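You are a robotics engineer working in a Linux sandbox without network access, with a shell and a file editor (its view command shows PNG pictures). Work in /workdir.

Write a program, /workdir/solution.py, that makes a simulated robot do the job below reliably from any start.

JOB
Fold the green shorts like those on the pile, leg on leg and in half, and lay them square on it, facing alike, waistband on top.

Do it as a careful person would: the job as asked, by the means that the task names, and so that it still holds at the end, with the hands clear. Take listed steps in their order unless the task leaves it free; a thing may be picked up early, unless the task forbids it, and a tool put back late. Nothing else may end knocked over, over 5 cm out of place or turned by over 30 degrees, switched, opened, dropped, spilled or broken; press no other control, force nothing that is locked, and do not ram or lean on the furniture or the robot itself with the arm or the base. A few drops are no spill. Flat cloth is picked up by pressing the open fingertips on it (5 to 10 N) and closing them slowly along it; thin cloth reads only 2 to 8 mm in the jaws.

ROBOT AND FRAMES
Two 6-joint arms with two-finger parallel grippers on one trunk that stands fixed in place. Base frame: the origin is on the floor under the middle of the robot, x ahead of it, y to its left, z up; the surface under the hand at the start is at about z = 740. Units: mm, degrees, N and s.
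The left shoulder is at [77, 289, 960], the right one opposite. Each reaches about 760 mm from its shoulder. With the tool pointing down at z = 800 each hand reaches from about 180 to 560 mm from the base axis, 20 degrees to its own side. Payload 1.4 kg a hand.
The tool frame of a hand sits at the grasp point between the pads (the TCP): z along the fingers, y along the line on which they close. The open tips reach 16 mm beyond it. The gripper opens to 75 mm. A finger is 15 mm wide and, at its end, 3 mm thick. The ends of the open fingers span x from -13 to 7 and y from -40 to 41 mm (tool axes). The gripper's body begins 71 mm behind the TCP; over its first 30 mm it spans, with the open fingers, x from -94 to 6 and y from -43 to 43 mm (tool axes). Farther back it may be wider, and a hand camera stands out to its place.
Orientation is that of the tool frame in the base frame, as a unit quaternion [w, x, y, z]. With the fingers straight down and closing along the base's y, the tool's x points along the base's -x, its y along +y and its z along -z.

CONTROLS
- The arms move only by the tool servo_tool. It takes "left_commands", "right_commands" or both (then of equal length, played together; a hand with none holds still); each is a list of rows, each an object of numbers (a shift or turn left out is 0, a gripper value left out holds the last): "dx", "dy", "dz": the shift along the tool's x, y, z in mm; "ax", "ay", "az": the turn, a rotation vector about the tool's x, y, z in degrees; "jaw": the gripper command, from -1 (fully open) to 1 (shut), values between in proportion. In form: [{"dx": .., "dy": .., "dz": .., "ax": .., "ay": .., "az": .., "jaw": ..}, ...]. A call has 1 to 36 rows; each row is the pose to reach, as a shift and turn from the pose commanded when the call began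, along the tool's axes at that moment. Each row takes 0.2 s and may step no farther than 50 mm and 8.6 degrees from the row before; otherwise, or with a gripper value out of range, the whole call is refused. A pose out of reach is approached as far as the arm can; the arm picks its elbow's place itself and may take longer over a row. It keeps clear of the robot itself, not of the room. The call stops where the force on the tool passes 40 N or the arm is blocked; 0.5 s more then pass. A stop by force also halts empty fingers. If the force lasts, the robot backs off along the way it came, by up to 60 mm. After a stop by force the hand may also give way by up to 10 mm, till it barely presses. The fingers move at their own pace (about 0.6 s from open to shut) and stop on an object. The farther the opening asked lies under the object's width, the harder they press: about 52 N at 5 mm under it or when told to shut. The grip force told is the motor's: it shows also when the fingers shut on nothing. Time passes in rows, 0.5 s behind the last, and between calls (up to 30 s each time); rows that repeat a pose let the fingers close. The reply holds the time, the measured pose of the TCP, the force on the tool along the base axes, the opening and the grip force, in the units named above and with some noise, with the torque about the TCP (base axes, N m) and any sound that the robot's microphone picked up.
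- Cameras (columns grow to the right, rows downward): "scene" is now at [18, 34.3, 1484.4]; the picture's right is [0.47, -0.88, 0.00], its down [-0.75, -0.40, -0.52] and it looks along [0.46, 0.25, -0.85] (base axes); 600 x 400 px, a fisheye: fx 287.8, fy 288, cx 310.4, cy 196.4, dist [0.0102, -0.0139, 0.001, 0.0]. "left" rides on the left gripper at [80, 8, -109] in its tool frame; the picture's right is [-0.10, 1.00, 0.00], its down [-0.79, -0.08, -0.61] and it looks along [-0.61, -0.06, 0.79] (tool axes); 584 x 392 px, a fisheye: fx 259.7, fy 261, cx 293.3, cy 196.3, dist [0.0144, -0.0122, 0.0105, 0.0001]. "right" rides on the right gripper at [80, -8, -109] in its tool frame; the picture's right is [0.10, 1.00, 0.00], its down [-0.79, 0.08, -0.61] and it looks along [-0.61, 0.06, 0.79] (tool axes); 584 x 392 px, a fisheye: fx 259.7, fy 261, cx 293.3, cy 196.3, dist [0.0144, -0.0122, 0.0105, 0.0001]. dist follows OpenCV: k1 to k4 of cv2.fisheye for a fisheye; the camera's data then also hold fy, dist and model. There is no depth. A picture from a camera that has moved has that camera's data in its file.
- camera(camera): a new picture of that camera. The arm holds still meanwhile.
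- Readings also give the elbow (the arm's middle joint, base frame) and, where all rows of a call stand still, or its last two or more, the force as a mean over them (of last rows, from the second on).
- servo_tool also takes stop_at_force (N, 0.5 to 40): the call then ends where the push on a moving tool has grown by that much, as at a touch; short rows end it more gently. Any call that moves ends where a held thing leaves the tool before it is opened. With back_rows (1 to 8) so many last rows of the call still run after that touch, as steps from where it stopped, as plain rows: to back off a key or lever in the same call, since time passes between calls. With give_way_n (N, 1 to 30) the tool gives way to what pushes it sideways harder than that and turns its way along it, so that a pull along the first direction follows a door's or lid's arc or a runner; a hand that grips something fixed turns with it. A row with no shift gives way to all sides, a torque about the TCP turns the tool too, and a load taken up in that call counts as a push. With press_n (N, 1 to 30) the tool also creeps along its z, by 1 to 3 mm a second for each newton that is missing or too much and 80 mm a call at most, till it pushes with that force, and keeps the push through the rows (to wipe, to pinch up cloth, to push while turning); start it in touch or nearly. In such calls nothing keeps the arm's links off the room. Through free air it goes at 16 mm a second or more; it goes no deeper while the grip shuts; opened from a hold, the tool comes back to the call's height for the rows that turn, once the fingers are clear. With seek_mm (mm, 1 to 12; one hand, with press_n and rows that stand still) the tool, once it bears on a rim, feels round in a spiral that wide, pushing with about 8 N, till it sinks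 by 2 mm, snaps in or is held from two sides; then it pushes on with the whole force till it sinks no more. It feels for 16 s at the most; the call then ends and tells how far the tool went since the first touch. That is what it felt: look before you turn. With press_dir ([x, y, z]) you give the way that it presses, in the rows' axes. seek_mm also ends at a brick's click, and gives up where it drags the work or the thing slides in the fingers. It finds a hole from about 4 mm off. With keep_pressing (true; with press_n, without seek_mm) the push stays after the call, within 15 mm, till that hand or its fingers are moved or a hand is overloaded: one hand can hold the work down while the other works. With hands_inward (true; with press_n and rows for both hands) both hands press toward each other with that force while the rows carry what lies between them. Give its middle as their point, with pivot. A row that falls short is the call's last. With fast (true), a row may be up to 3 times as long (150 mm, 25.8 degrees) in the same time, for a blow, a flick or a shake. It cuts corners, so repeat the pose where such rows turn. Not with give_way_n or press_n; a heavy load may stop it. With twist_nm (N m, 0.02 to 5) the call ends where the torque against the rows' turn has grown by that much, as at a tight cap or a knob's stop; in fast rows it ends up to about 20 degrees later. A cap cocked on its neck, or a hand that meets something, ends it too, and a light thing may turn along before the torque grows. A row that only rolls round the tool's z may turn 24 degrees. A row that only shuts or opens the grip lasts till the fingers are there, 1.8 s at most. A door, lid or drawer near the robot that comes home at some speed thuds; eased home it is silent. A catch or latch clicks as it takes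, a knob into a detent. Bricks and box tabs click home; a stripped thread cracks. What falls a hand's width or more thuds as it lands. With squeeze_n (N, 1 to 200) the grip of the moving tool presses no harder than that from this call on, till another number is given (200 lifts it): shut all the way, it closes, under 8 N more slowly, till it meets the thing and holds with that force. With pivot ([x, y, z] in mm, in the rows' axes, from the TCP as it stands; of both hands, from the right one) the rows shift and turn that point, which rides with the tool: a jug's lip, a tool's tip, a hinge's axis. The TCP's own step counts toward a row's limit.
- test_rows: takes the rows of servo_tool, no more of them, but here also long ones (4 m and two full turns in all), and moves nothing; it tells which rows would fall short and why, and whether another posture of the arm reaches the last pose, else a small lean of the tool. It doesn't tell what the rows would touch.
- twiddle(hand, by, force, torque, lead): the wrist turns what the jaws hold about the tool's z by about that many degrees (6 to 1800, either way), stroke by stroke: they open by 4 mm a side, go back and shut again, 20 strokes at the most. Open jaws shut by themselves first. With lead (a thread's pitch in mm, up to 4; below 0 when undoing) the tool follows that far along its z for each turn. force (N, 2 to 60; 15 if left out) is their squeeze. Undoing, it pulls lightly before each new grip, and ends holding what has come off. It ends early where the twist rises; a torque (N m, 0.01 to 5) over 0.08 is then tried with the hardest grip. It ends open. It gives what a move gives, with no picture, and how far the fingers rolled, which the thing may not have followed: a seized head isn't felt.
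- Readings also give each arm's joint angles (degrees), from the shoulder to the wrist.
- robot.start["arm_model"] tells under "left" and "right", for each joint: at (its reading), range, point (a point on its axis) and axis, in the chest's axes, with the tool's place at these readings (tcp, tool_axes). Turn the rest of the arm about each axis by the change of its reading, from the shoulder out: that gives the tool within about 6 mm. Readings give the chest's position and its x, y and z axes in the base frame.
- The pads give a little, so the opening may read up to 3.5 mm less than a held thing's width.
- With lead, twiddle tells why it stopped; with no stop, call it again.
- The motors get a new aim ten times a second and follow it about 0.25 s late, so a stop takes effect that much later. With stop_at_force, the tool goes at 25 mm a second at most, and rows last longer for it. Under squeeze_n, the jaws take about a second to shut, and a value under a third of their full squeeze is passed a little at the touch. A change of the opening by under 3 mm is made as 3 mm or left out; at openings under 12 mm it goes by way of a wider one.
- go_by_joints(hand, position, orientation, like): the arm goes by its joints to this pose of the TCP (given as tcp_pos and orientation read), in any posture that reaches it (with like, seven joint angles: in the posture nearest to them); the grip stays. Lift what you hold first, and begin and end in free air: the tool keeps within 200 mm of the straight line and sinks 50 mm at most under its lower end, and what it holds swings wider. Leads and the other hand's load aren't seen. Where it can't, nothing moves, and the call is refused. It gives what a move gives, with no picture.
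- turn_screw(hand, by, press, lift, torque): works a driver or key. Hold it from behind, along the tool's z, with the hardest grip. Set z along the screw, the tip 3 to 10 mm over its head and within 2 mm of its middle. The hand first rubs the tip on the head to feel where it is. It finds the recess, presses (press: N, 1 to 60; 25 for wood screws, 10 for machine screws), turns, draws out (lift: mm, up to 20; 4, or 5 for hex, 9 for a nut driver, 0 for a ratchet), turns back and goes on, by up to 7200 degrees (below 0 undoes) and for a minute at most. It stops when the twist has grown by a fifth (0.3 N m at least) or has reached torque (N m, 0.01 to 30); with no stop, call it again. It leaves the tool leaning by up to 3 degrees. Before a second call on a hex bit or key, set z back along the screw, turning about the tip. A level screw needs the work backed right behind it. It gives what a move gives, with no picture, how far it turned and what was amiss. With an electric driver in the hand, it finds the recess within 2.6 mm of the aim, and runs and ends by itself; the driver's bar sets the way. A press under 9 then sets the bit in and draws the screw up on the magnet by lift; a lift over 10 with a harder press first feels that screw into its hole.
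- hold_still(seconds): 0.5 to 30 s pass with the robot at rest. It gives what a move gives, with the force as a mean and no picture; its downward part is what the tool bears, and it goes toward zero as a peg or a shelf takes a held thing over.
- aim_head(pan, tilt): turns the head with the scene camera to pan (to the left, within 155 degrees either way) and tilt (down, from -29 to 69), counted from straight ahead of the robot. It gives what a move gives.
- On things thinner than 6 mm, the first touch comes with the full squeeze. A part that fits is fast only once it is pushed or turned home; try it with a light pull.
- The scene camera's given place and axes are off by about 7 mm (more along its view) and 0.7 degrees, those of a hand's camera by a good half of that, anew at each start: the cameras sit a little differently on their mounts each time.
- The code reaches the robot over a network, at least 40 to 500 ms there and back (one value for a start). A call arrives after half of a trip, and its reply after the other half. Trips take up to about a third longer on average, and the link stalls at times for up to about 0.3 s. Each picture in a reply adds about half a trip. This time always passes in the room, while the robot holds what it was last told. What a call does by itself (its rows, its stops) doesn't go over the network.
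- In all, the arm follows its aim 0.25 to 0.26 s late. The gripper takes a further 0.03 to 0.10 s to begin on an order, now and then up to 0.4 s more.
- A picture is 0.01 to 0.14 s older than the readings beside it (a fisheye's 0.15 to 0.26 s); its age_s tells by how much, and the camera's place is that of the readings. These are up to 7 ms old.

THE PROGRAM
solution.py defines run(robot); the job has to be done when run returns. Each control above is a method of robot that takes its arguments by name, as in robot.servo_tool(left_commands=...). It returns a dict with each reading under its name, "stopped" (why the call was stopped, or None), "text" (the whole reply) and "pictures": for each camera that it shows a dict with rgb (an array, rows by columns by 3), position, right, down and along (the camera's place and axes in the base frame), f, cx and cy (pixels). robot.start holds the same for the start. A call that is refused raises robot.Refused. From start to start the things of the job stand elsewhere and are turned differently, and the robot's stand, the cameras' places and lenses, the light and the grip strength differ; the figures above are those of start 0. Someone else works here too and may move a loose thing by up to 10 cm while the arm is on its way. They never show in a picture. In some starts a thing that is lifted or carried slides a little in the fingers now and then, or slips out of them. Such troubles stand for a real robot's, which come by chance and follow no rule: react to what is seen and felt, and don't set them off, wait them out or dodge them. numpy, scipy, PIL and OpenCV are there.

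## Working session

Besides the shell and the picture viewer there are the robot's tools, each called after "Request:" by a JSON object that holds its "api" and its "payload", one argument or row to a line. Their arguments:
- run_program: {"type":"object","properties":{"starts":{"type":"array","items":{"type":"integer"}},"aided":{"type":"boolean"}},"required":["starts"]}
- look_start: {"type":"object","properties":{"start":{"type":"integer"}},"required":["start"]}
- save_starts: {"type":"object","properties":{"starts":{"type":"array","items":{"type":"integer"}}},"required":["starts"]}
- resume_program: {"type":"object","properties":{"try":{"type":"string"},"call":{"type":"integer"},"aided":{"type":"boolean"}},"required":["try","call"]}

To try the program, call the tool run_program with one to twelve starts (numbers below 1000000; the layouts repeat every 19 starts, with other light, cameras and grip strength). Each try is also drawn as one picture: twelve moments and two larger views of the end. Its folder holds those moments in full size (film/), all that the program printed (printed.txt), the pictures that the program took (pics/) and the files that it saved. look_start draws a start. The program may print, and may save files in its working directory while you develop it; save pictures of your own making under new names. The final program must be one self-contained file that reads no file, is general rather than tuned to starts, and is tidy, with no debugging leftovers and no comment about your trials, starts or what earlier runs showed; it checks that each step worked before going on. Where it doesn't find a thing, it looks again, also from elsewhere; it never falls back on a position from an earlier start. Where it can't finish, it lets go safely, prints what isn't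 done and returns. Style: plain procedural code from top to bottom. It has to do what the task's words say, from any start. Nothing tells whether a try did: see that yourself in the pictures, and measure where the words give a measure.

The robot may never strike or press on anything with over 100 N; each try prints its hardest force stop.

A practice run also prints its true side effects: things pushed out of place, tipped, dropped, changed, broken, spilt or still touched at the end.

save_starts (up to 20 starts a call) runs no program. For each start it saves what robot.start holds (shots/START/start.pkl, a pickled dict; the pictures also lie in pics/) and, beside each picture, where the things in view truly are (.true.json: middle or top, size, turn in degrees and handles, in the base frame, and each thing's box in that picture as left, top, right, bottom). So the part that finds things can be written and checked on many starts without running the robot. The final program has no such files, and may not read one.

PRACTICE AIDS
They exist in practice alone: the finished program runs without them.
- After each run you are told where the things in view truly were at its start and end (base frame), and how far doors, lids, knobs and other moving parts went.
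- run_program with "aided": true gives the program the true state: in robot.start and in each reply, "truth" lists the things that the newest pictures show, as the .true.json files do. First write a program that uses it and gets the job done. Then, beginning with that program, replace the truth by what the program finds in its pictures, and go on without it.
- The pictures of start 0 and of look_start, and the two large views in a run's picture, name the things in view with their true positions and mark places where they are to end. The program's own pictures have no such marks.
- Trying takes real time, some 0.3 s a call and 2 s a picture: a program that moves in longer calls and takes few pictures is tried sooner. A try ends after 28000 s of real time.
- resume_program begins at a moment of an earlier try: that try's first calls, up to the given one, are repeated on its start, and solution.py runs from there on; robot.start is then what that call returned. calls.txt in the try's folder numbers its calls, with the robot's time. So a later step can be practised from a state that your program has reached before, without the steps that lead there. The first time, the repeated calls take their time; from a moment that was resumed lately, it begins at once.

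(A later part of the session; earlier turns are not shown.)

View /workdir/dev/a.png

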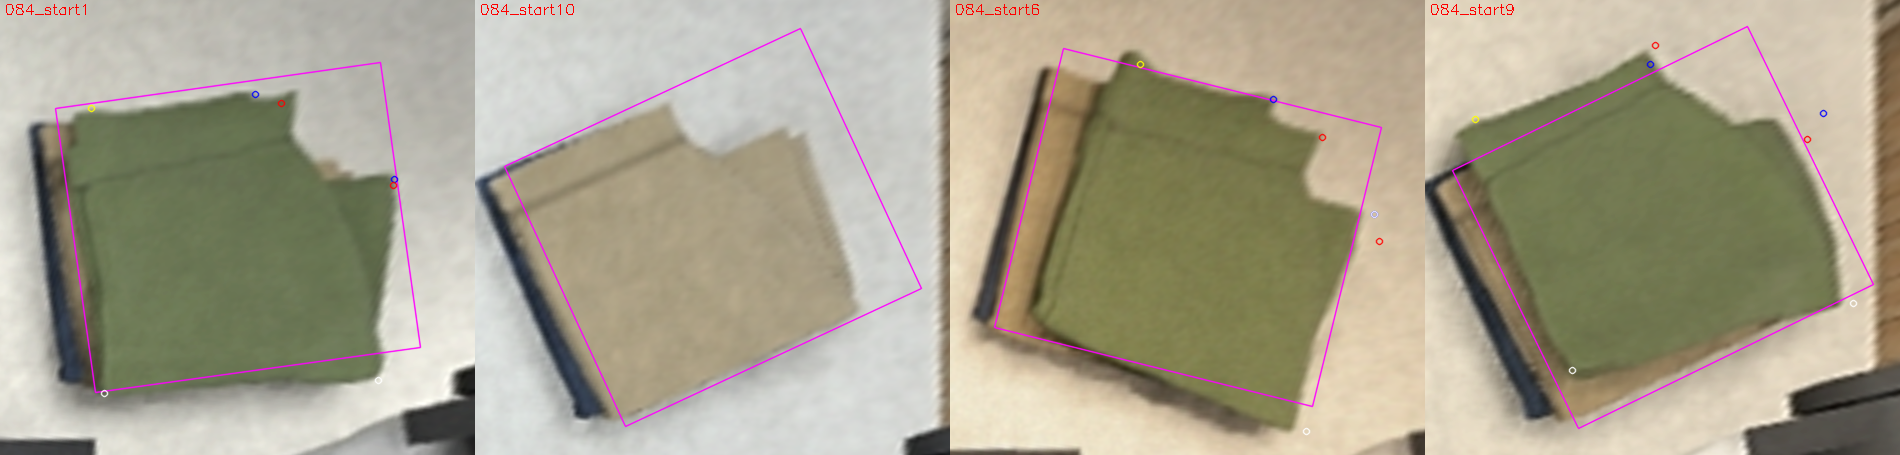

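```bash
cd /workdir && wc -l src/*.py && cat src/a_head.py src/c_move.py
```

```text
   59 src/a_head.py
  257 src/b_see.py
  242 src/c_move.py
  351 src/d_steps.py
  909 total
"""Folds the green shorts leg on leg and in half, and lays them square on the pile.

Lengths are in mm and angles in degrees, in the base frame. A garment's own frame has
"along" toward its waistband and "across" to the left of that.
"""
import re

import cv2
import numpy as np
from scipy.ndimage import gaussian_filter1d, map_coordinates
from scipy.optimize import least_squares
from scipy.spatial import cKDTree
from scipy.spatial.transform import Rotation

HANDS = ("left", "right")
UP = np.array([0., 0., 1.])
DOWN = np.diag([-1., 1., -1.])
TABLE = 740.
PIECE = 16.                                     # thickness of a folded garment
TIP = 16.                                       # from the grasp point to the fingertips
PLATE = {"front": 154., "back": -70., "side": 401., "top": 900.}   # the robot's own base plate
FOOT = {"left": np.array([60., 300., 960.]), "right": np.array([60., -300., 960.])}
JOINT_RANGE = np.array([[-140, 165], [-80, 112], [36, 168], [-82, 82], [20, 160], [-112, 112]], float)
JOINT_STIFFNESS = np.array([80, 80, 80, 10, 10, 10]) * 1000.       # N mm per radian
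HEM_GRIP, WAIST_GRIP = 52., 55.                 # how far inside the hem and the waist the centre line is pinched
TOP_LEG_LEAD = 4.                               # the upper leg lands farther out; the pinch is set toward it by this much
CRIMP = 200.                                    # how far below the waist the centre seam is crimped
HEM_X, TUG = 255., 35.                          # the held hems are drawn back to this x, and by this much at least
LEFT_REACH = 618.                               # how far from its foot the left hand can press
TOW_DIAGONAL, TOW_ARM = -128., 200.             # a towed bundle trails its corner at this angle and distance
DRAPE_TURN = 2.                                 # across the pile's edge it seems turned by this much
FOLD_SLANT, FOLD_ROLL = 0.08, 12.               # slant of the pinched line, and the length that the fold gains as it rolls out

state = {}


class Failed(Exception):
    """A step that could not be done."""


def unit(heading):
    return np.array([np.cos(np.radians(heading)), np.sin(np.radians(heading)), 0.])


def heading_of(v):
    return np.degrees(np.arctan2(v[1], v[0]))


def place(frame, along, across, z=TABLE):
    """The point with these coordinates in a frame (origin, heading), at height z."""
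    origin, heading = frame
    return np.append((origin + along * unit(heading) + across * unit(heading + 90))[:2], z)


def own(frame, points):
    """The coordinates (along, across) of points in a frame (origin, heading)."""
    origin, heading = frame
    return (points - origin) @ unit(heading), (points - origin) @ unit(heading + 90)


# ---------------------------------------------------------------- arms

def tool(yaw, lean=0., side=0.):
    """Fingers down and closing across the heading yaw, tipped toward it by lean and to its left by side."""
    angles = np.stack(np.broadcast_arrays(yaw, -np.asarray(lean), side), -1)
    return Rotation.from_euler("ZYX", angles, degrees=True).as_matrix() @ DOWN


def arm(hand, tips, turns):
    """For each pose of the fingertips: joint angles (nan out of reach), points on the joints' axes, and the axes."""
    x, z = turns[..., 0], turns[..., 2]
    wrist = tips - (166.3 + TIP) * z - 44 * x
    azimuth = np.arctan2(*(wrist - FOOT[hand]).T[1::-1])
    out = np.stack([np.cos(azimuth), np.sin(azimuth), 0 * azimuth], 1)
    hinge = np.cross(UP, out)
    pitch = np.arctan2((z * out).sum(1), -z[:, 2])
    link = np.sin(pitch)[:, None] * out - np.cos(pitch)[:, None] * UP
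    shoulder, knuckle = FOOT[hand] + 20 * out, wrist - 74 * link
    far, high = ((knuckle - shoulder) * out).sum(1), (knuckle - shoulder)[:, 2]
    span, upper, fore = np.hypot(far, high), 264., 252.24
    with np.errstate(invalid="ignore"):
        q2 = np.pi / 2 - np.arctan2(high, far) - np.arccos((upper ** 2 + span ** 2 - fore ** 2) / (2 * upper * span))
        q3 = np.radians(193.76) - np.arccos((upper ** 2 + fore ** 2 - span ** 2) / (2 * upper * fore))
    elbow = shoulder + upper * (np.sin(q2)[:, None] * out + np.cos(q2)[:, None] * UP)
    swivel = np.cross(hinge, link)
    angles = [azimuth * (-1 if hand == "left" else 1), q2, q3, np.pi - pitch - q2 - q3,
              np.pi / 2 + np.arcsin(np.clip((z * hinge).sum(1), -1, 1)),
              -np.arctan2((x * np.cross(z, swivel)).sum(1), (x * swivel).sum(1))]
    return (np.degrees(np.stack(angles, 1)), np.stack([FOOT[hand] + 0 * out, shoulder, elbow, knuckle, wrist, wrist], 1),
            np.stack([UP + 0 * out, hinge, hinge, hinge, swivel, z], 1))


def reach(hand, tip, yaw, lean=0., side=0., free=(25, 60, 30)):
    """The pose (fingertips, orientation) in reach and clear of the plate and table that is nearest to the one asked."""
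    grid = np.stack(np.meshgrid(*[np.linspace(-f, f, 2 * int(f / 2.5) + 1) for f in free]), -1).reshape(-1, 3)
    turns = tool(*(grid + [yaw, lean, side]).T)
    tip = np.asarray(tip, float)
    angles = arm(hand, tip, turns)[0]
    fault = np.nan_to_num(np.maximum(JOINT_RANGE[:, 0] - angles, angles - JOINT_RANGE[:, 1]), nan=300).clip(0).sum(1)
    for part, room in (((80, 0, -125), 50), ((-44, 0, -116), 70), ((-44, 0, -186), 60)):
        x, y, z = (tip + turns @ np.array(part, float)).T
        outside = np.stack([x - PLATE["front"] + 4, abs(y) - PLATE["side"] - 14, abs(z - PLATE["top"] + 38) - 33], 1)
        fault += (room - np.linalg.norm(outside.clip(0), axis=1)).clip(0) + (TABLE + 38 - z).clip(0)
    return tip, turns[np.argmin(10 * fault + ((grid / np.maximum(free, 1)) ** 2).sum(1))]


def reachable(hand, pose):
    """The pose, tipped where the arm could not take it."""
    angles = arm(hand, pose[0], pose[1][None])[0][0]
    if (abs(angles - JOINT_RANGE.mean(1)) < np.ptp(JOINT_RANGE, axis=1) / 2 + 5).all():
        return pose
    return reach(hand, pose[0], *Rotation.from_matrix(pose[1] @ DOWN).as_euler("ZYX", degrees=True) * [1, -1, 1])


def raised(pose, height):
    return pose[0] + height * UP, pose[1]


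def pushing(hand, pose, force):
    """The command with which the soft arm pushes down with this force when it rests at the pose."""
    tip, turn = pose
    _, (points,), (axes,) = arm(hand, tip, turn[None])
    give = np.nan_to_num((axes * np.cross(tip - points, -force * UP)).sum(1)) / JOINT_STIFFNESS
    return tip + give @ np.nan_to_num(np.cross(axes, tip - points)), Rotation.from_rotvec(give @ axes).as_matrix() @ turn


def read(hand):
    """The measured pose of a hand's fingertips."""
    w, x, y, z = state["reading"][hand + "_orientation"]
    turn = Rotation.from_quat([x, y, z, w]).as_matrix()
    return np.array(state["reading"][hand + "_tcp_pos"]) + TIP * turn[:, 2], turn


def holds(hand):
    return 1.5 < state["reading"][hand + "_width"] < 25


def send(rows, **options):
    """Plays each hand's rows. Returns whether they all ran; if not, the hands go on from where they stand."""
    reply = state["reading"] = state["robot"].servo_tool(**{hand + "_commands": rows[hand] for hand in rows}, **options)
    if reply["stopped"] or "out of reach" in reply["text"]:
        state["aim"].update({hand: read(hand) for hand in rows})
        state["adrift"] |= set() if reply["stopped"] else set(rows)
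        return False
    return True


def move(ways, step=30., jaw=None, **options):
    """Takes the hands together through their lists of poses, past any out of reach. Returns whether they got to the end."""
    ways = {hand: [state["aim"][hand], *[reachable(hand, pose) for pose in way]] for hand, way in ways.items()}
    poses = {hand: [] for hand in ways}
    for legs in zip(*[zip(way, way[1:]) for way in ways.values()]):
        turns = [Rotation.from_matrix(a[1].T @ b[1]).as_rotvec() for a, b in legs]
        count = int(max(1, *[np.ceil(np.linalg.norm(b[0] - a[0]) / step) for a, b in legs],
                        *[np.ceil(np.degrees(np.linalg.norm(turn)) / 8) for turn in turns]))
        for hand, (a, b), turn in zip(ways, legs, turns):
            poses[hand] += [(a[0] + f * (b[0] - a[0]), a[1] @ Rotation.from_rotvec(f * turn).as_matrix())
                            for f in np.arange(1, count + 1) / count]
    while any(poses.values()):
        commands = {}
        for hand in ways:
            tip0, turn0 = state["aim"][hand]
            rows = commands[hand] = []
            for tip, turn in poses[hand][:36]:
                shift = turn0.T @ (tip - TIP * turn[:, 2] - tip0 + TIP * turn0[:, 2])
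                twist = Rotation.from_matrix(turn0.T @ turn).as_rotvec(degrees=True)
                rows.append(dict(zip(("dx", "dy", "dz", "ax", "ay", "az"), map(float, [*shift, *twist]))))
                if jaw is not None:
                    rows[-1]["jaw"] = float(1 - 2 * jaw / 75)
        if not send(commands, **options):
            row = re.search(r"row (\d+)[^\n]*(short by|left the tool)", state["reading"]["text"])
            rest = {hand: poses[hand][int(row[1]):] if row else [] for hand in ways}
            return any(rest.values()) and move(rest, step, jaw, **options)
        for hand in ways:
            state["aim"][hand], poses[hand] = poses[hand][:36][-1], poses[hand][36:]
    return True


def set_jaws(hands, opening):
    move({hand: [state["aim"][hand]] for hand in hands}, jaw=opening, squeeze_n=45)


def swing(poses, jaw=None):
    """Takes empty hands to these poses, each on an arc round its arm's foot."""
    ways = {}
    for hand, pose in poses.items():
        ends = []
        for tip, turn in (state["aim"][hand], pose):
            azimuth = heading_of(tip - FOOT[hand])
            ends.append((np.array([azimuth, np.linalg.norm((tip - FOOT[hand])[:2]), tip[2]]), tool(azimuth).T @ turn))
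        (start, first), (end, last) = ends
        twist = Rotation.from_matrix(first.T @ last).as_rotvec()
        count = int(abs(end[0] - start[0]) / 12) + 1
        ways[hand] = [(place((FOOT[hand], azimuth), radius, 0, z), tool(azimuth) @ first @ Rotation.from_rotvec(f * twist).as_matrix())
                      for f in np.linspace(0, 1, count + 1)[1:] for azimuth, radius, z in [start + f * (end - start)]]
    count = max(map(len, ways.values()))
    if not move({hand: way + way[-1:] * (count - len(way)) for hand, way in ways.items()}, step=48, jaw=jaw):
        raise Failed("an arm was held up on its way")


def park(*hands):
    """Swings the hands, opened, out of the head camera's view. An arm that has fallen short is set there anew."""
    low = [hand for hand in hands if state["aim"][hand][0][2] < TABLE + 45]
    move({hand: [raised(state["aim"][hand], 70)] for hand in low})
    poses = {hand: (np.array([90., s * 590, 1000.]), tool(s * 75.)) for hand, s in zip(HANDS, (1, -1)) if hand in hands}
    swing(poses, jaw=75)
    for hand in state["adrift"] & set(hands):
        tip, turn = poses[hand]
        state["reading"] = state["robot"].go_by_joints(
            hand=hand, position=(tip - TIP * turn[:, 2]).tolist(), orientation=np.roll(Rotation.from_matrix(turn).as_quat(), 1).tolist(),
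            like=list(state["reading"][hand + "_joint angles"]))
        state["adrift"].remove(hand)


def look(camera):
    return remounted(state["robot"].camera(camera=camera)["pictures"][camera], state["mount"][camera])


def calibrate(hand):
    """Finds how the camera of an open hand sits, unless that is known."""
    if not state["mount"][hand].any():
        error = hand_error(look(hand), read(hand))
        state["mount"][hand] = np.zeros(6) if error is None else error


def press(poses, opening, force=9):
    """Presses open fingertips on the cloth and rolls each hand till both tips bear. Returns the levelled poses."""
    poses = dict(poses)
    move({hand: [(tip + 30 * UP + 12 * unit(heading_of(tip - FOOT[hand]) + 90), turn), (tip + 25 * UP, turn)]
          for hand, (tip, turn) in poses.items()}, step=45, jaw=opening)
    stride, last = dict.fromkeys(poses, 3.), dict.fromkeys(poses, 0.)
    for _ in range(5):
        move({hand: [pushing(hand, pose, force)] for hand, pose in poses.items()}, step=15)
        level = True
        for hand, (tip, turn) in poses.items():
            moment = read(hand)[1][:, 0] @ state["reading"][hand + "_moment"]
            share = np.clip(moment / (max(state["reading"][hand + "_force"][2], 4) * opening / 2000), -1, 1)
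            if abs(share) > 0.5 and stride[hand] > 1:
                stride[hand] /= 2 if share * last[hand] < 0 else 1
                poses[hand] = tip, turn @ Rotation.from_euler("x", share * stride[hand], degrees=True).as_matrix()
                level, last[hand] = False, share
        if level:
            break
    return poses


def lift_off(poses):
    move({hand: [pose, raised(pose, 35)] for hand, pose in poses.items()}, step=45)


def shut(poses):
    """Shuts pressed fingertips slowly and takes the pressure off the table."""
    rows = [{"jaw": float(1 - 2 * width / 75)} for width in np.arange(state["reading"][[*poses][0] + "_width"] - 5, 16, -5)]
    if rows and not send(dict.fromkeys(poses, rows), squeeze_n=45):
        move({hand: [pushing(hand, pose, 9)] for hand, pose in poses.items()}, step=15)
    set_jaws(poses, 0)
    move({hand: [pose] for hand, pose in poses.items()}, jaw=0, squeeze_n=200)


def reopen(poses, opening):
    """Undoes a pinch: presses down again and opens the fingertips along the cloth."""
    move({hand: [pushing(hand, pose, 9)] for hand, pose in poses.items()}, step=15)
    set_jaws(poses, opening)


def pinch(poses, opening, miss_of, within):
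    """Pinches up the cloth at the poses; miss_of(hand) tells by how much pressed fingertips miss their spot."""
    for attempt in range(6):
        poses = press(poses, opening)
        misses = {hand: miss_of(hand) for hand in poses}
        if attempt >= 3 or max(map(np.linalg.norm, misses.values())) < within:
            shut(poses)
            if all(map(holds, poses)):
                return True
            reopen(poses, opening)
        lift_off(poses)
        poses = {hand: (tip + misses[hand], turn) for hand, (tip, turn) in poses.items()}
    return False


def let_go(sweeps):
    """Opens the hands, which lie on a fold, and draws each out of it along its sweep and up."""
    set_jaws(sweeps, 36)
    aims = {hand: state["aim"][hand] for hand in sweeps}
    move({hand: [(tip + sweeps[hand], turn), (tip + sweeps[hand] + 90 * UP, turn)] for hand, (tip, turn) in aims.items()})


def draw(hand, spot, shift, yaw, opening):
    """Presses the fingertips lightly on the cloth and draws it along the table."""
    start, end = (reach(hand, point, yaw, free=(40, 45, 0)) for point in (spot, spot + shift))
    swing({hand: raised(start, 60)}, jaw=opening)
    move({hand: [raised(start, 20), pushing(hand, start, 5), pushing(hand, end, 5)]}, step=18)
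    lift_off({hand: (read(hand)[0], end[1])})


def pat(hand, spots, yaw):
    """Presses the folds flat at these spots with the fingertips a little apart; leaves out those beyond reach."""
    poses = [reach(hand, spot, yaw, free=(40, 50, 0)) for spot in spots if np.linalg.norm((spot - FOOT[hand])[:2]) < LEFT_REACH]
    if poses:
        swing({hand: raised(poses[0], 70)}, jaw=16)
        move({hand: [way for pose in poses for way in (raised(pose, 45), raised(pose, 15), *[pushing(hand, pose, 13)] * 3, raised(pose, 45))]})
```

```bash
cd /workdir && cat src/d_steps.py
```

```text
# ---------------------------------------------------------------- the job

def find(measure, name):
    """Measures something in the head camera's picture; where that fails, looks again with the head turned."""
    found = measure(look("scene"))
    if found is None:
        for pan, tilt in ((-20, 60), (20, 60), (0, 66)):
            state["reading"] = state["robot"].aim_head(pan=pan, tilt=tilt)
            found = measure(look("scene"))
            if found is not None:
                break
        state["reading"] = state["robot"].aim_head(pan=0, tilt=58)
    if found is None:
        raise Failed(f"{name} could not be made out")
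    return found


def pile_in(pic):
    points = pile_outline(pic)
    if len(points) < 100:
        return None
    frame, length, width = box_of(points, 0, 45)
    if not (200 < length < 350 and 230 < width < 400):
        return None
    return {"frame": frame, "length": length, "width": width, "outline": np.stack(own(frame, points), 1)}


def followed(pile, pic):
    """Sets the pile's frame anew where the part of it that is in view shows that it has been moved."""
    points = pile_outline(pic)[::3]
    along, across = own(pile["frame"], points)
    if ((abs(along) > pile["length"] / 2 + 12) | (abs(across) > pile["width"] / 2 + 15)).sum() > 6:
        edge, (origin, heading) = cKDTree(pile["outline"]), pile["frame"]

        def misfit(v):
            return np.minimum(edge.query(np.stack(own((origin + [v[0], v[1], 0], heading + v[2]), points), 1))[0], 15)

        shifts = np.arange(-110., 111, 10)
        best = min(([x, y, turn] for x in shifts for y in shifts for turn in range(-20, 21, 5)), key=lambda v: misfit(v).sum())
        best = least_squares(misfit, best, loss="cauchy", f_scale=3, x_scale=[3, 3, 1]).x
        if misfit(best).mean() < 0.8 * misfit(np.zeros(3)).mean():
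            pile["frame"] = origin + [best[0], best[1], 0], heading + best[2]
    return pile


def leg_on_leg_in(pic):
    points = on_plane(pic, green_rim(pic), TABLE + 13)
    if len(points) < 100:
        return None
    frame = corner_of(points[points[:, 0] > points[:, 0].max() - 300], 8, 25)
    along, across = own(frame, points)
    return {"frame": frame, "outline": points, "length": -np.percentile(along, 5), "width": -np.percentile(across[along < -380], 1)}


def get_ready():
    state["reading"] = state["robot"].aim_head(pan=0, tilt=58)
    park(*HANDS)
    state["mount"]["scene"] = head_error(look("scene"))


def bring_within_reach():
    """Draws the open shorts sideways by a hip till the left arm will reach their waist. Returns them as they lie then."""
    for _ in range(4):
        shorts = find(open_shorts, "the open shorts")
        heading = shorts["frame"][1]
        waist = place((shorts["waist"], heading), min(HEM_X - shorts["hem"][0], -TUG), 0)
        y = waist[1]
        if np.linalg.norm((waist - FOOT["left"])[:2]) < LEFT_REACH + 10 and max(y, shorts["hem"][1]) < 190:
            return shorts
        hand, side = ("left", 1) if y < 85 else ("right", -1)
        hip = place(shorts["frame"], -0.52 * shorts["length"], side * 0.36 * shorts["width"], TABLE + 2)
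        draw(hand, hip, np.clip(side * (85 - y), 45, 170) * unit(heading + side * 90), 0, 0)
        park(hand)
    raise Failed("the shorts could not be brought within reach")


def crimp_seam(shorts):
    """Pinches a ridge into the centre seam above the crotch, for the fold to follow. Returns whether it did."""
    heading = shorts["frame"][1]

    def seam():
        return seam_offset(look("left"), (place((read("left")[0], heading), 0, 0, TABLE + 4), heading), (-55, -14), 50)

    pose = reach("left", place(shorts["frame"], -CRIMP, 0, TABLE + 2), heading, free=(12, 50, 0))
    swing({"left": raised(pose, 70)}, jaw=75)
    calibrate("left")
    offset = seam()
    if offset is None or abs(offset) > 28:
        return False
    pose = pose[0] + (offset - 4) * unit(heading + 90), pose[1]
    if not pinch({"left": pose}, 40, lambda hand: (seam() or 0) * unit(heading + 90), 3):
        return False
    set_jaws(["left"], 20)
    move({"left": [raised(state["aim"]["left"], 80)]})
    park("left")
    return True


def both_legs_follow(pose, heading):
    """Lifts the pinched hems and tugs them back; a leg that isn't held stays behind. In that case goes back down."""
    before = hem_edges(look("right"), (read("right")[0], heading))
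    way = [reach("right", place((pose[0], heading), along, 0, TABLE + 45), heading, -5, side) for along, side in ((0, 10), (-TUG, 38))]
    move({"right": way}, step=25)
    if holds("right") and not (hem_edges(look("right"), (read("right")[0], heading)) - before > 0.55 * TUG).any():
        return True
    move({"right": [way[0], pose]}, step=25)
    return False


def take_hems(shorts):
    """Draws the legs together with the right hand's fingertips and pinches up both at their inner edges. Returns whether it did."""
    heading = shorts["frame"][1]
    pose = reach("right", shorts["hem"] + 2 * UP, heading, free=(12, 50, 0))
    swing({"right": raised(pose, 70)}, jaw=75)
    calibrate("right")
    slit = slit_near(look("right"), (shorts["hem"] + 6 * UP, heading))
    if slit is None or np.hypot(*slit[:2]) > 32 or abs(slit[2] - shorts["gap"]) > 15:
        return False
    for _ in range(9):
        pose = press({"right": pose}, 75)["right"]
        slit = slit_near(look("right"), (read("right")[0], heading))
        if slit is None:
            break
        along, across, gap = slit
        if gap < 8 and abs(across) < 3 and abs(along) < 12:
            shut({"right": pose})
            if state["reading"]["right_width"] > 3 and both_legs_follow(pose, heading):
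                return True
            reopen({"right": pose}, 75)
        elif gap >= 8 and abs(across) + gap / 2 < 34 and abs(along) < 20:
            set_jaws(["right"], 75 - min(gap - 3, 56))
        lift_off({"right": pose})
        pose = place((pose[0], heading), along if abs(along) > 6 else 0, across, pose[0][2]), pose[1]
    lift_off({"right": pose})
    return False


def take_waist(spot, heading):
    """Pinches up the centre seam with the left hand, where it meets the waistband."""
    spot = spot - max(np.linalg.norm((spot - FOOT["left"])[:2]) - LEFT_REACH, 0) * unit(heading) + 2 * UP
    swing({"left": raised(reach("left", spot, heading, free=(12, 50, 0)), 60)}, jaw=75)
    calibrate("left")
    below = place((read("left")[0], heading), 0, 0, TABLE + 6)
    seam = centre_seam(look("left"), (below, heading))
    if seam is not None:
        spot = place((spot, heading), 0, seam + own((spot, heading), below)[1] - TOP_LEG_LEAD, spot[2])
    pose = reach("left", spot, heading, free=(12, 50, 0))
    if not pinch({"left": pose}, 44, lambda hand: -own((spot, heading), read(hand)[0])[1] * unit(heading + 90), 4):
        raise Failed("the waist could not be pinched up")


def check_grips(hands, what):
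    if not all(map(holds, hands)):
        raise Failed(f"the shorts slipped from the fingers {what}")


def persist(step, failure):
    """Tries a step on the open shorts, each time after a new look with the hands clear. Returns the shorts as last seen."""
    for _ in range(3):
        shorts = bring_within_reach()
        if step(shorts):
            return shorts
        park(*HANDS)
    raise Failed(failure)


def fold_leg_on_leg():
    """Takes the shorts by their centre line, at the hems and the waist, and lays them leg on leg."""
    persist(crimp_seam, "the centre seam could not be crimped")
    shorts = persist(take_hems, "the hems could not be pinched up")
    heading, tip = shorts["frame"][1], state["aim"]["right"][0]
    if tip[0] > HEM_X:
        move({"right": [reach("right", place((tip, heading), HEM_X - tip[0], 0, tip[2]), heading, -5, 38)]}, step=25)
    take_waist(place((shorts["waist"], heading), own((shorts["hem"], heading), read("right")[0])[0], 0), heading)
    lay_leg_on_leg()


def lay_leg_on_leg():
    """Lifts the held shorts till their halves hang together, and lays them down to the left, trailing all the way."""
    waist, hem = (read(hand)[0] * [1, 1, 0] for hand in HANDS)
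    span = np.linalg.norm(waist - hem)

    def carry(stations, step):
        """Each station: the waist's grip, the centre line's heading and slack, the hem's height, and how both hands tip sideways."""
        ways = {"left": [], "right": []}
        for tip, line, slack, height, left_side, right_side in stations:
            ways["left"].append(reach("left", tip, min(line, 12), 30, left_side))
            ways["right"].append(reach("right", place((np.array(tip), line), slack - span, 0, height), min(line, 12), -8, right_side))
        move(ways, step)

    line, top = heading_of(waist - hem), np.array([604., -10., 0.])
    carry([(waist + 800 * UP - 6 * unit(line), line, 16, 830, -12, 38),
           (0.7 * waist + 0.3 * top + 900 * UP, 0.7 * line + 6, 16, 930, -30, 35),
           (top + 985 * UP, 18, 16, 1035, -35, 25)], 35)
    check_grips(HANDS, "as they were lifted")
    carry([((604, -8, 932), 18, 16, 992, -35, 15), ((610, 80, 892), 16, 15, 942, -35, 15), ((616, 153, 860), 14, 14, 900, -35, 15),
           ((620, 203, 835), 12.5, 12, 865, -35, 15), ((623, 275, 790), 11, 9, 805, -35, 15), ((624, 305, 765), 10, 6, 765, -30, 15)], 25)
    set_jaws(HANDS, 36)
    waist, hem = (state["aim"][hand][0] + 33 * unit(100) for hand in HANDS)
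    move({"left": [reach("left", waist, 9, 30, -25), reach("left", waist + 85 * UP, 9, 30, -10)],
          "right": [reach("right", hem, 9, -8, 15), reach("right", hem + 85 * UP + 10 * unit(-80), 9, -8, 20)]}, step=25)
    park(*HANDS)


def flatten_crease():
    """Draws the slack out of the crease on either side of the crotch, and pats the crease flat."""
    frame = find(leg_on_leg_in, "the shorts, folded leg on leg")["frame"]
    for along, across in ((-330, -22), (-230, -5)):
        draw("left", place(frame, along, across, TABLE + 3), 30 * unit(frame[1] + 90), frame[1] - 90, 30)
    park("left")
    frame = find(leg_on_leg_in, "the shorts, folded leg on leg")["frame"]
    spots = [(along, -10) for along in np.linspace(-20, -275, 6)] + [(-370, -40), (-425, -52)]
    pat("left", [place(frame, *spot, TABLE + 2) for spot in spots], frame[1])
    park("left")


def flatten_bundle(bundle):
    frame, length, height = bundle["frame"], bundle["length"], TABLE + 2 * PIECE + 5
    pat("right", [place(frame, along, -14, height) for along in np.linspace(-25, 22 - length, 5)], frame[1])
    pat("right", [place(frame, 14 - length, across, height) for across in np.linspace(-70, -235, 4)], frame[1] - 90)
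    park("right")


def fold_in_half(folded, length):
    """Lifts the shorts along the fold line and lays them down toward the robot, waistband on top.

    The right hand keeps its hold on the fold.
    """
    frame, heading = folded["frame"], folded["frame"][1]
    along, across = own(frame, folded["outline"])
    edges = across[abs(along + length) < 25]
    spots = {hand: place(frame, -length + FOLD_SLANT * (c + 130), c, TABLE + 4)
             for hand, c in zip(HANDS, (np.percentile(edges, 80) - 28, np.percentile(edges, 20) + 34))}
    poses, errors = {}, {}
    for hand, lean in (("left", 18), ("right", -18)):
        pose = reach(hand, spots[hand], heading - 90, lean, free=(12, 50, 0))
        swing({hand: raised(pose, 110)})
        move({hand: [raised(pose, 80)]}, jaw=70)
        error = tip_error(look(hand), read(hand)[0], folded["outline"])
        errors[hand] = np.zeros(3) if error is None else error[:3]
        poses[hand] = pose[0] - errors[hand] * [1, 1, 0], pose[1]

    def miss(hand):
        off = spots[hand] - read(hand)[0] - errors[hand]
        return off @ unit(heading) * unit(heading) + 0.6 * off @ unit(heading + 90) * unit(heading + 90)

    if not pinch(poses, 70, miss, 4.5):
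        raise Failed("the fold could not be pinched up")
    left, right = (read(hand)[0] * [1, 1, 0] for hand in HANDS)
    span = np.linalg.norm(left - right)

    def carry(stations, step):
        """Each station: the left grip, the garment's heading, the hands' tip sideways, their leans and their slack."""
        ways = {"left": [], "right": []}
        for tip, line, side, left_lean, right_lean, pull in stations:
            ways["left"].append(reach("left", tip, line - 90, left_lean, side))
            ways["right"].append(reach("right", np.array(tip) + (span + pull) * unit(line - 90), line - 90, right_lean, side))
        move(ways, step)

    line = heading_of(left - right) - 90
    carry([(left + 830 * UP, line, 0, 18, -15, 5), (left + [0, -8, 930], line + 1, 0, 16, -8, 10),
           (left + [30, -28, 1040], line + 4, 15, 14, 0, 15), ((570, 150, 1045), 18, 35, 12, 6, 22)], 35)
    check_grips(HANDS, "as they were lifted")
    carry([((560, 147, 1005), 18, 35, 12, 6, 22), ((529, 105, 965), 18, 35, 12, 6, 22), ((464, 84, 920), 18, 35, 12, 6, 22),
           ((378, 72, 865), 18, 30, 12, 6, 22), ((313, 67, 815), 18, 20, 18, -3, 22), ((260, 60, 768), 18, 10, 18, -3, 22)], 25)
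    let_go({"left": 22 * unit(198) + 8 * unit(108)})
    park("left")
    check_grips(["right"], "as they were laid down")


def bundle_in(pic, pile, guess):
    """The folded shorts: their frame at the corner between waistband and crease, their outline and their length."""
    points = draped_outline(pic, pile)
    if len(points) < 80:
        return None
    frame = corner_of(points, guess, 20)
    along, across = own(frame, points)
    fold = along[(across < -15) & (across > -130) & (along < -150)]
    return {"frame": frame, "outline": points, "length": -np.percentile(fold, 30)} if len(fold) > 8 else None


def tow_path(tip, heading, steering, distance):
    """Where the grip and the heading go when the bundle trails a grip that is pulled off its diagonal by these angles."""
    path, stride = [], distance / len(steering) / 3
    for angle in steering:
        for _ in range(3):
            tip = tip + stride * unit(heading + TOW_DIAGONAL + angle)
            heading = heading + np.degrees(stride * np.sin(np.radians(angle)) / TOW_ARM)
        path.append((tip, heading))
    return path


def tow_plan(tip, heading, goal, goal_heading):
    """The path that brings the grip to its goal with the bundle turned right, steering least at the end."""
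    count = int(np.clip(np.linalg.norm(goal - tip) / 30, 1, 14))
    farthest = max(570, np.linalg.norm((goal - FOOT["right"])[:2]))

    def misfit(v):
        path = tow_path(tip, heading, v[:-1], v[-1])
        beyond = [max(0, np.linalg.norm((p - FOOT["right"])[:2]) - farthest) for p, _ in path]
        middle = place(path[-1], 110, 120) - place((goal, goal_heading), 110, 120)
        weights = 0.03 + 0.6 * np.exp(-v[-1] * np.linspace(1, 0, count) / 100) * min(1, v[-1] / 400)
        return [*middle[:2], 3 * (path[-1][1] - goal_heading), *v[:-1] * weights, *np.diff(v[:-1]) * 0.04, *beyond, 0.01 * v[-1]]

    v = least_squares(misfit, [*np.zeros(count), np.linalg.norm(goal - tip) + 1], x_scale=[10] * count + [50],
                      bounds=([-60] * count + [0], [60] * count + [2000])).x
    return tow_path(tip, heading, v[:-1], v[-1]), v[-1]


def lay_on_pile(pile):
    """Draws the folded shorts by their corner onto the pile, steering by the head camera."""
    heading, left_to_go, length, lag = 18., 1000., None, np.zeros(3)
    for _ in range(16):
        bundle = find(lambda pic: bundle_in(pic, followed(pile, pic), heading), "the folded shorts")
        length = length or bundle["length"]
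        tip, frame = read("right")[0] * [1, 1, 0], bundle["frame"]
        if 50 < left_to_go < 280:
            frame = frame[0], frame[1] - DRAPE_TURN
        corner = place(pile["frame"], length / 2 + 7, pile["width"] / 2 - 4, 0), pile["frame"][1]
        path, distance = tow_plan(tip, frame[1], place(corner, *own(frame, tip), 0), corner[1])
        if distance < 6:
            break
        way = []
        for i, (point, heading) in enumerate(path[:int(np.ceil(len(path) / 4))]):
            left_to_go = distance * (1 - (i + 1) / len(path))
            height = TABLE + 2 * PIECE + 25 + 35 * np.clip((left_to_go - 30) / 110, 0, 1)
            way.append(reach("right", point + height * UP + lag, heading - 90, 0, 25))
        move({"right": way})
        check_grips(["right"], "on their way to the pile")
        lag = np.clip(state["aim"]["right"][0] - read("right")[0], -20, 20)
    move({"right": [reach("right", state["aim"]["right"][0], heading - 90, 0, 12)]})
    let_go({"right": 22 * unit(heading + 180)})
    park("right")
    flatten_bundle(find(lambda pic: bundle_in(pic, followed(pile, pic), heading), "the folded shorts"))


def run(robot):
    state.update(robot=robot, reading=robot.start, adrift=set(), mount={camera: np.zeros(6) for camera in (*HANDS, "scene")})
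    state["aim"] = {hand: read(hand) for hand in HANDS}
    try:
        get_ready()
        fold_leg_on_leg()
        flatten_crease()
        folded = find(leg_on_leg_in, "the shorts, folded leg on leg")
        pile = find(pile_in, "the pile")
        fold_in_half(folded, pile["length"] - FOLD_ROLL)
        lay_on_pile(pile)
        look("scene")
    except (Failed, robot.Refused) as trouble:
        print("Not done:", trouble)
```

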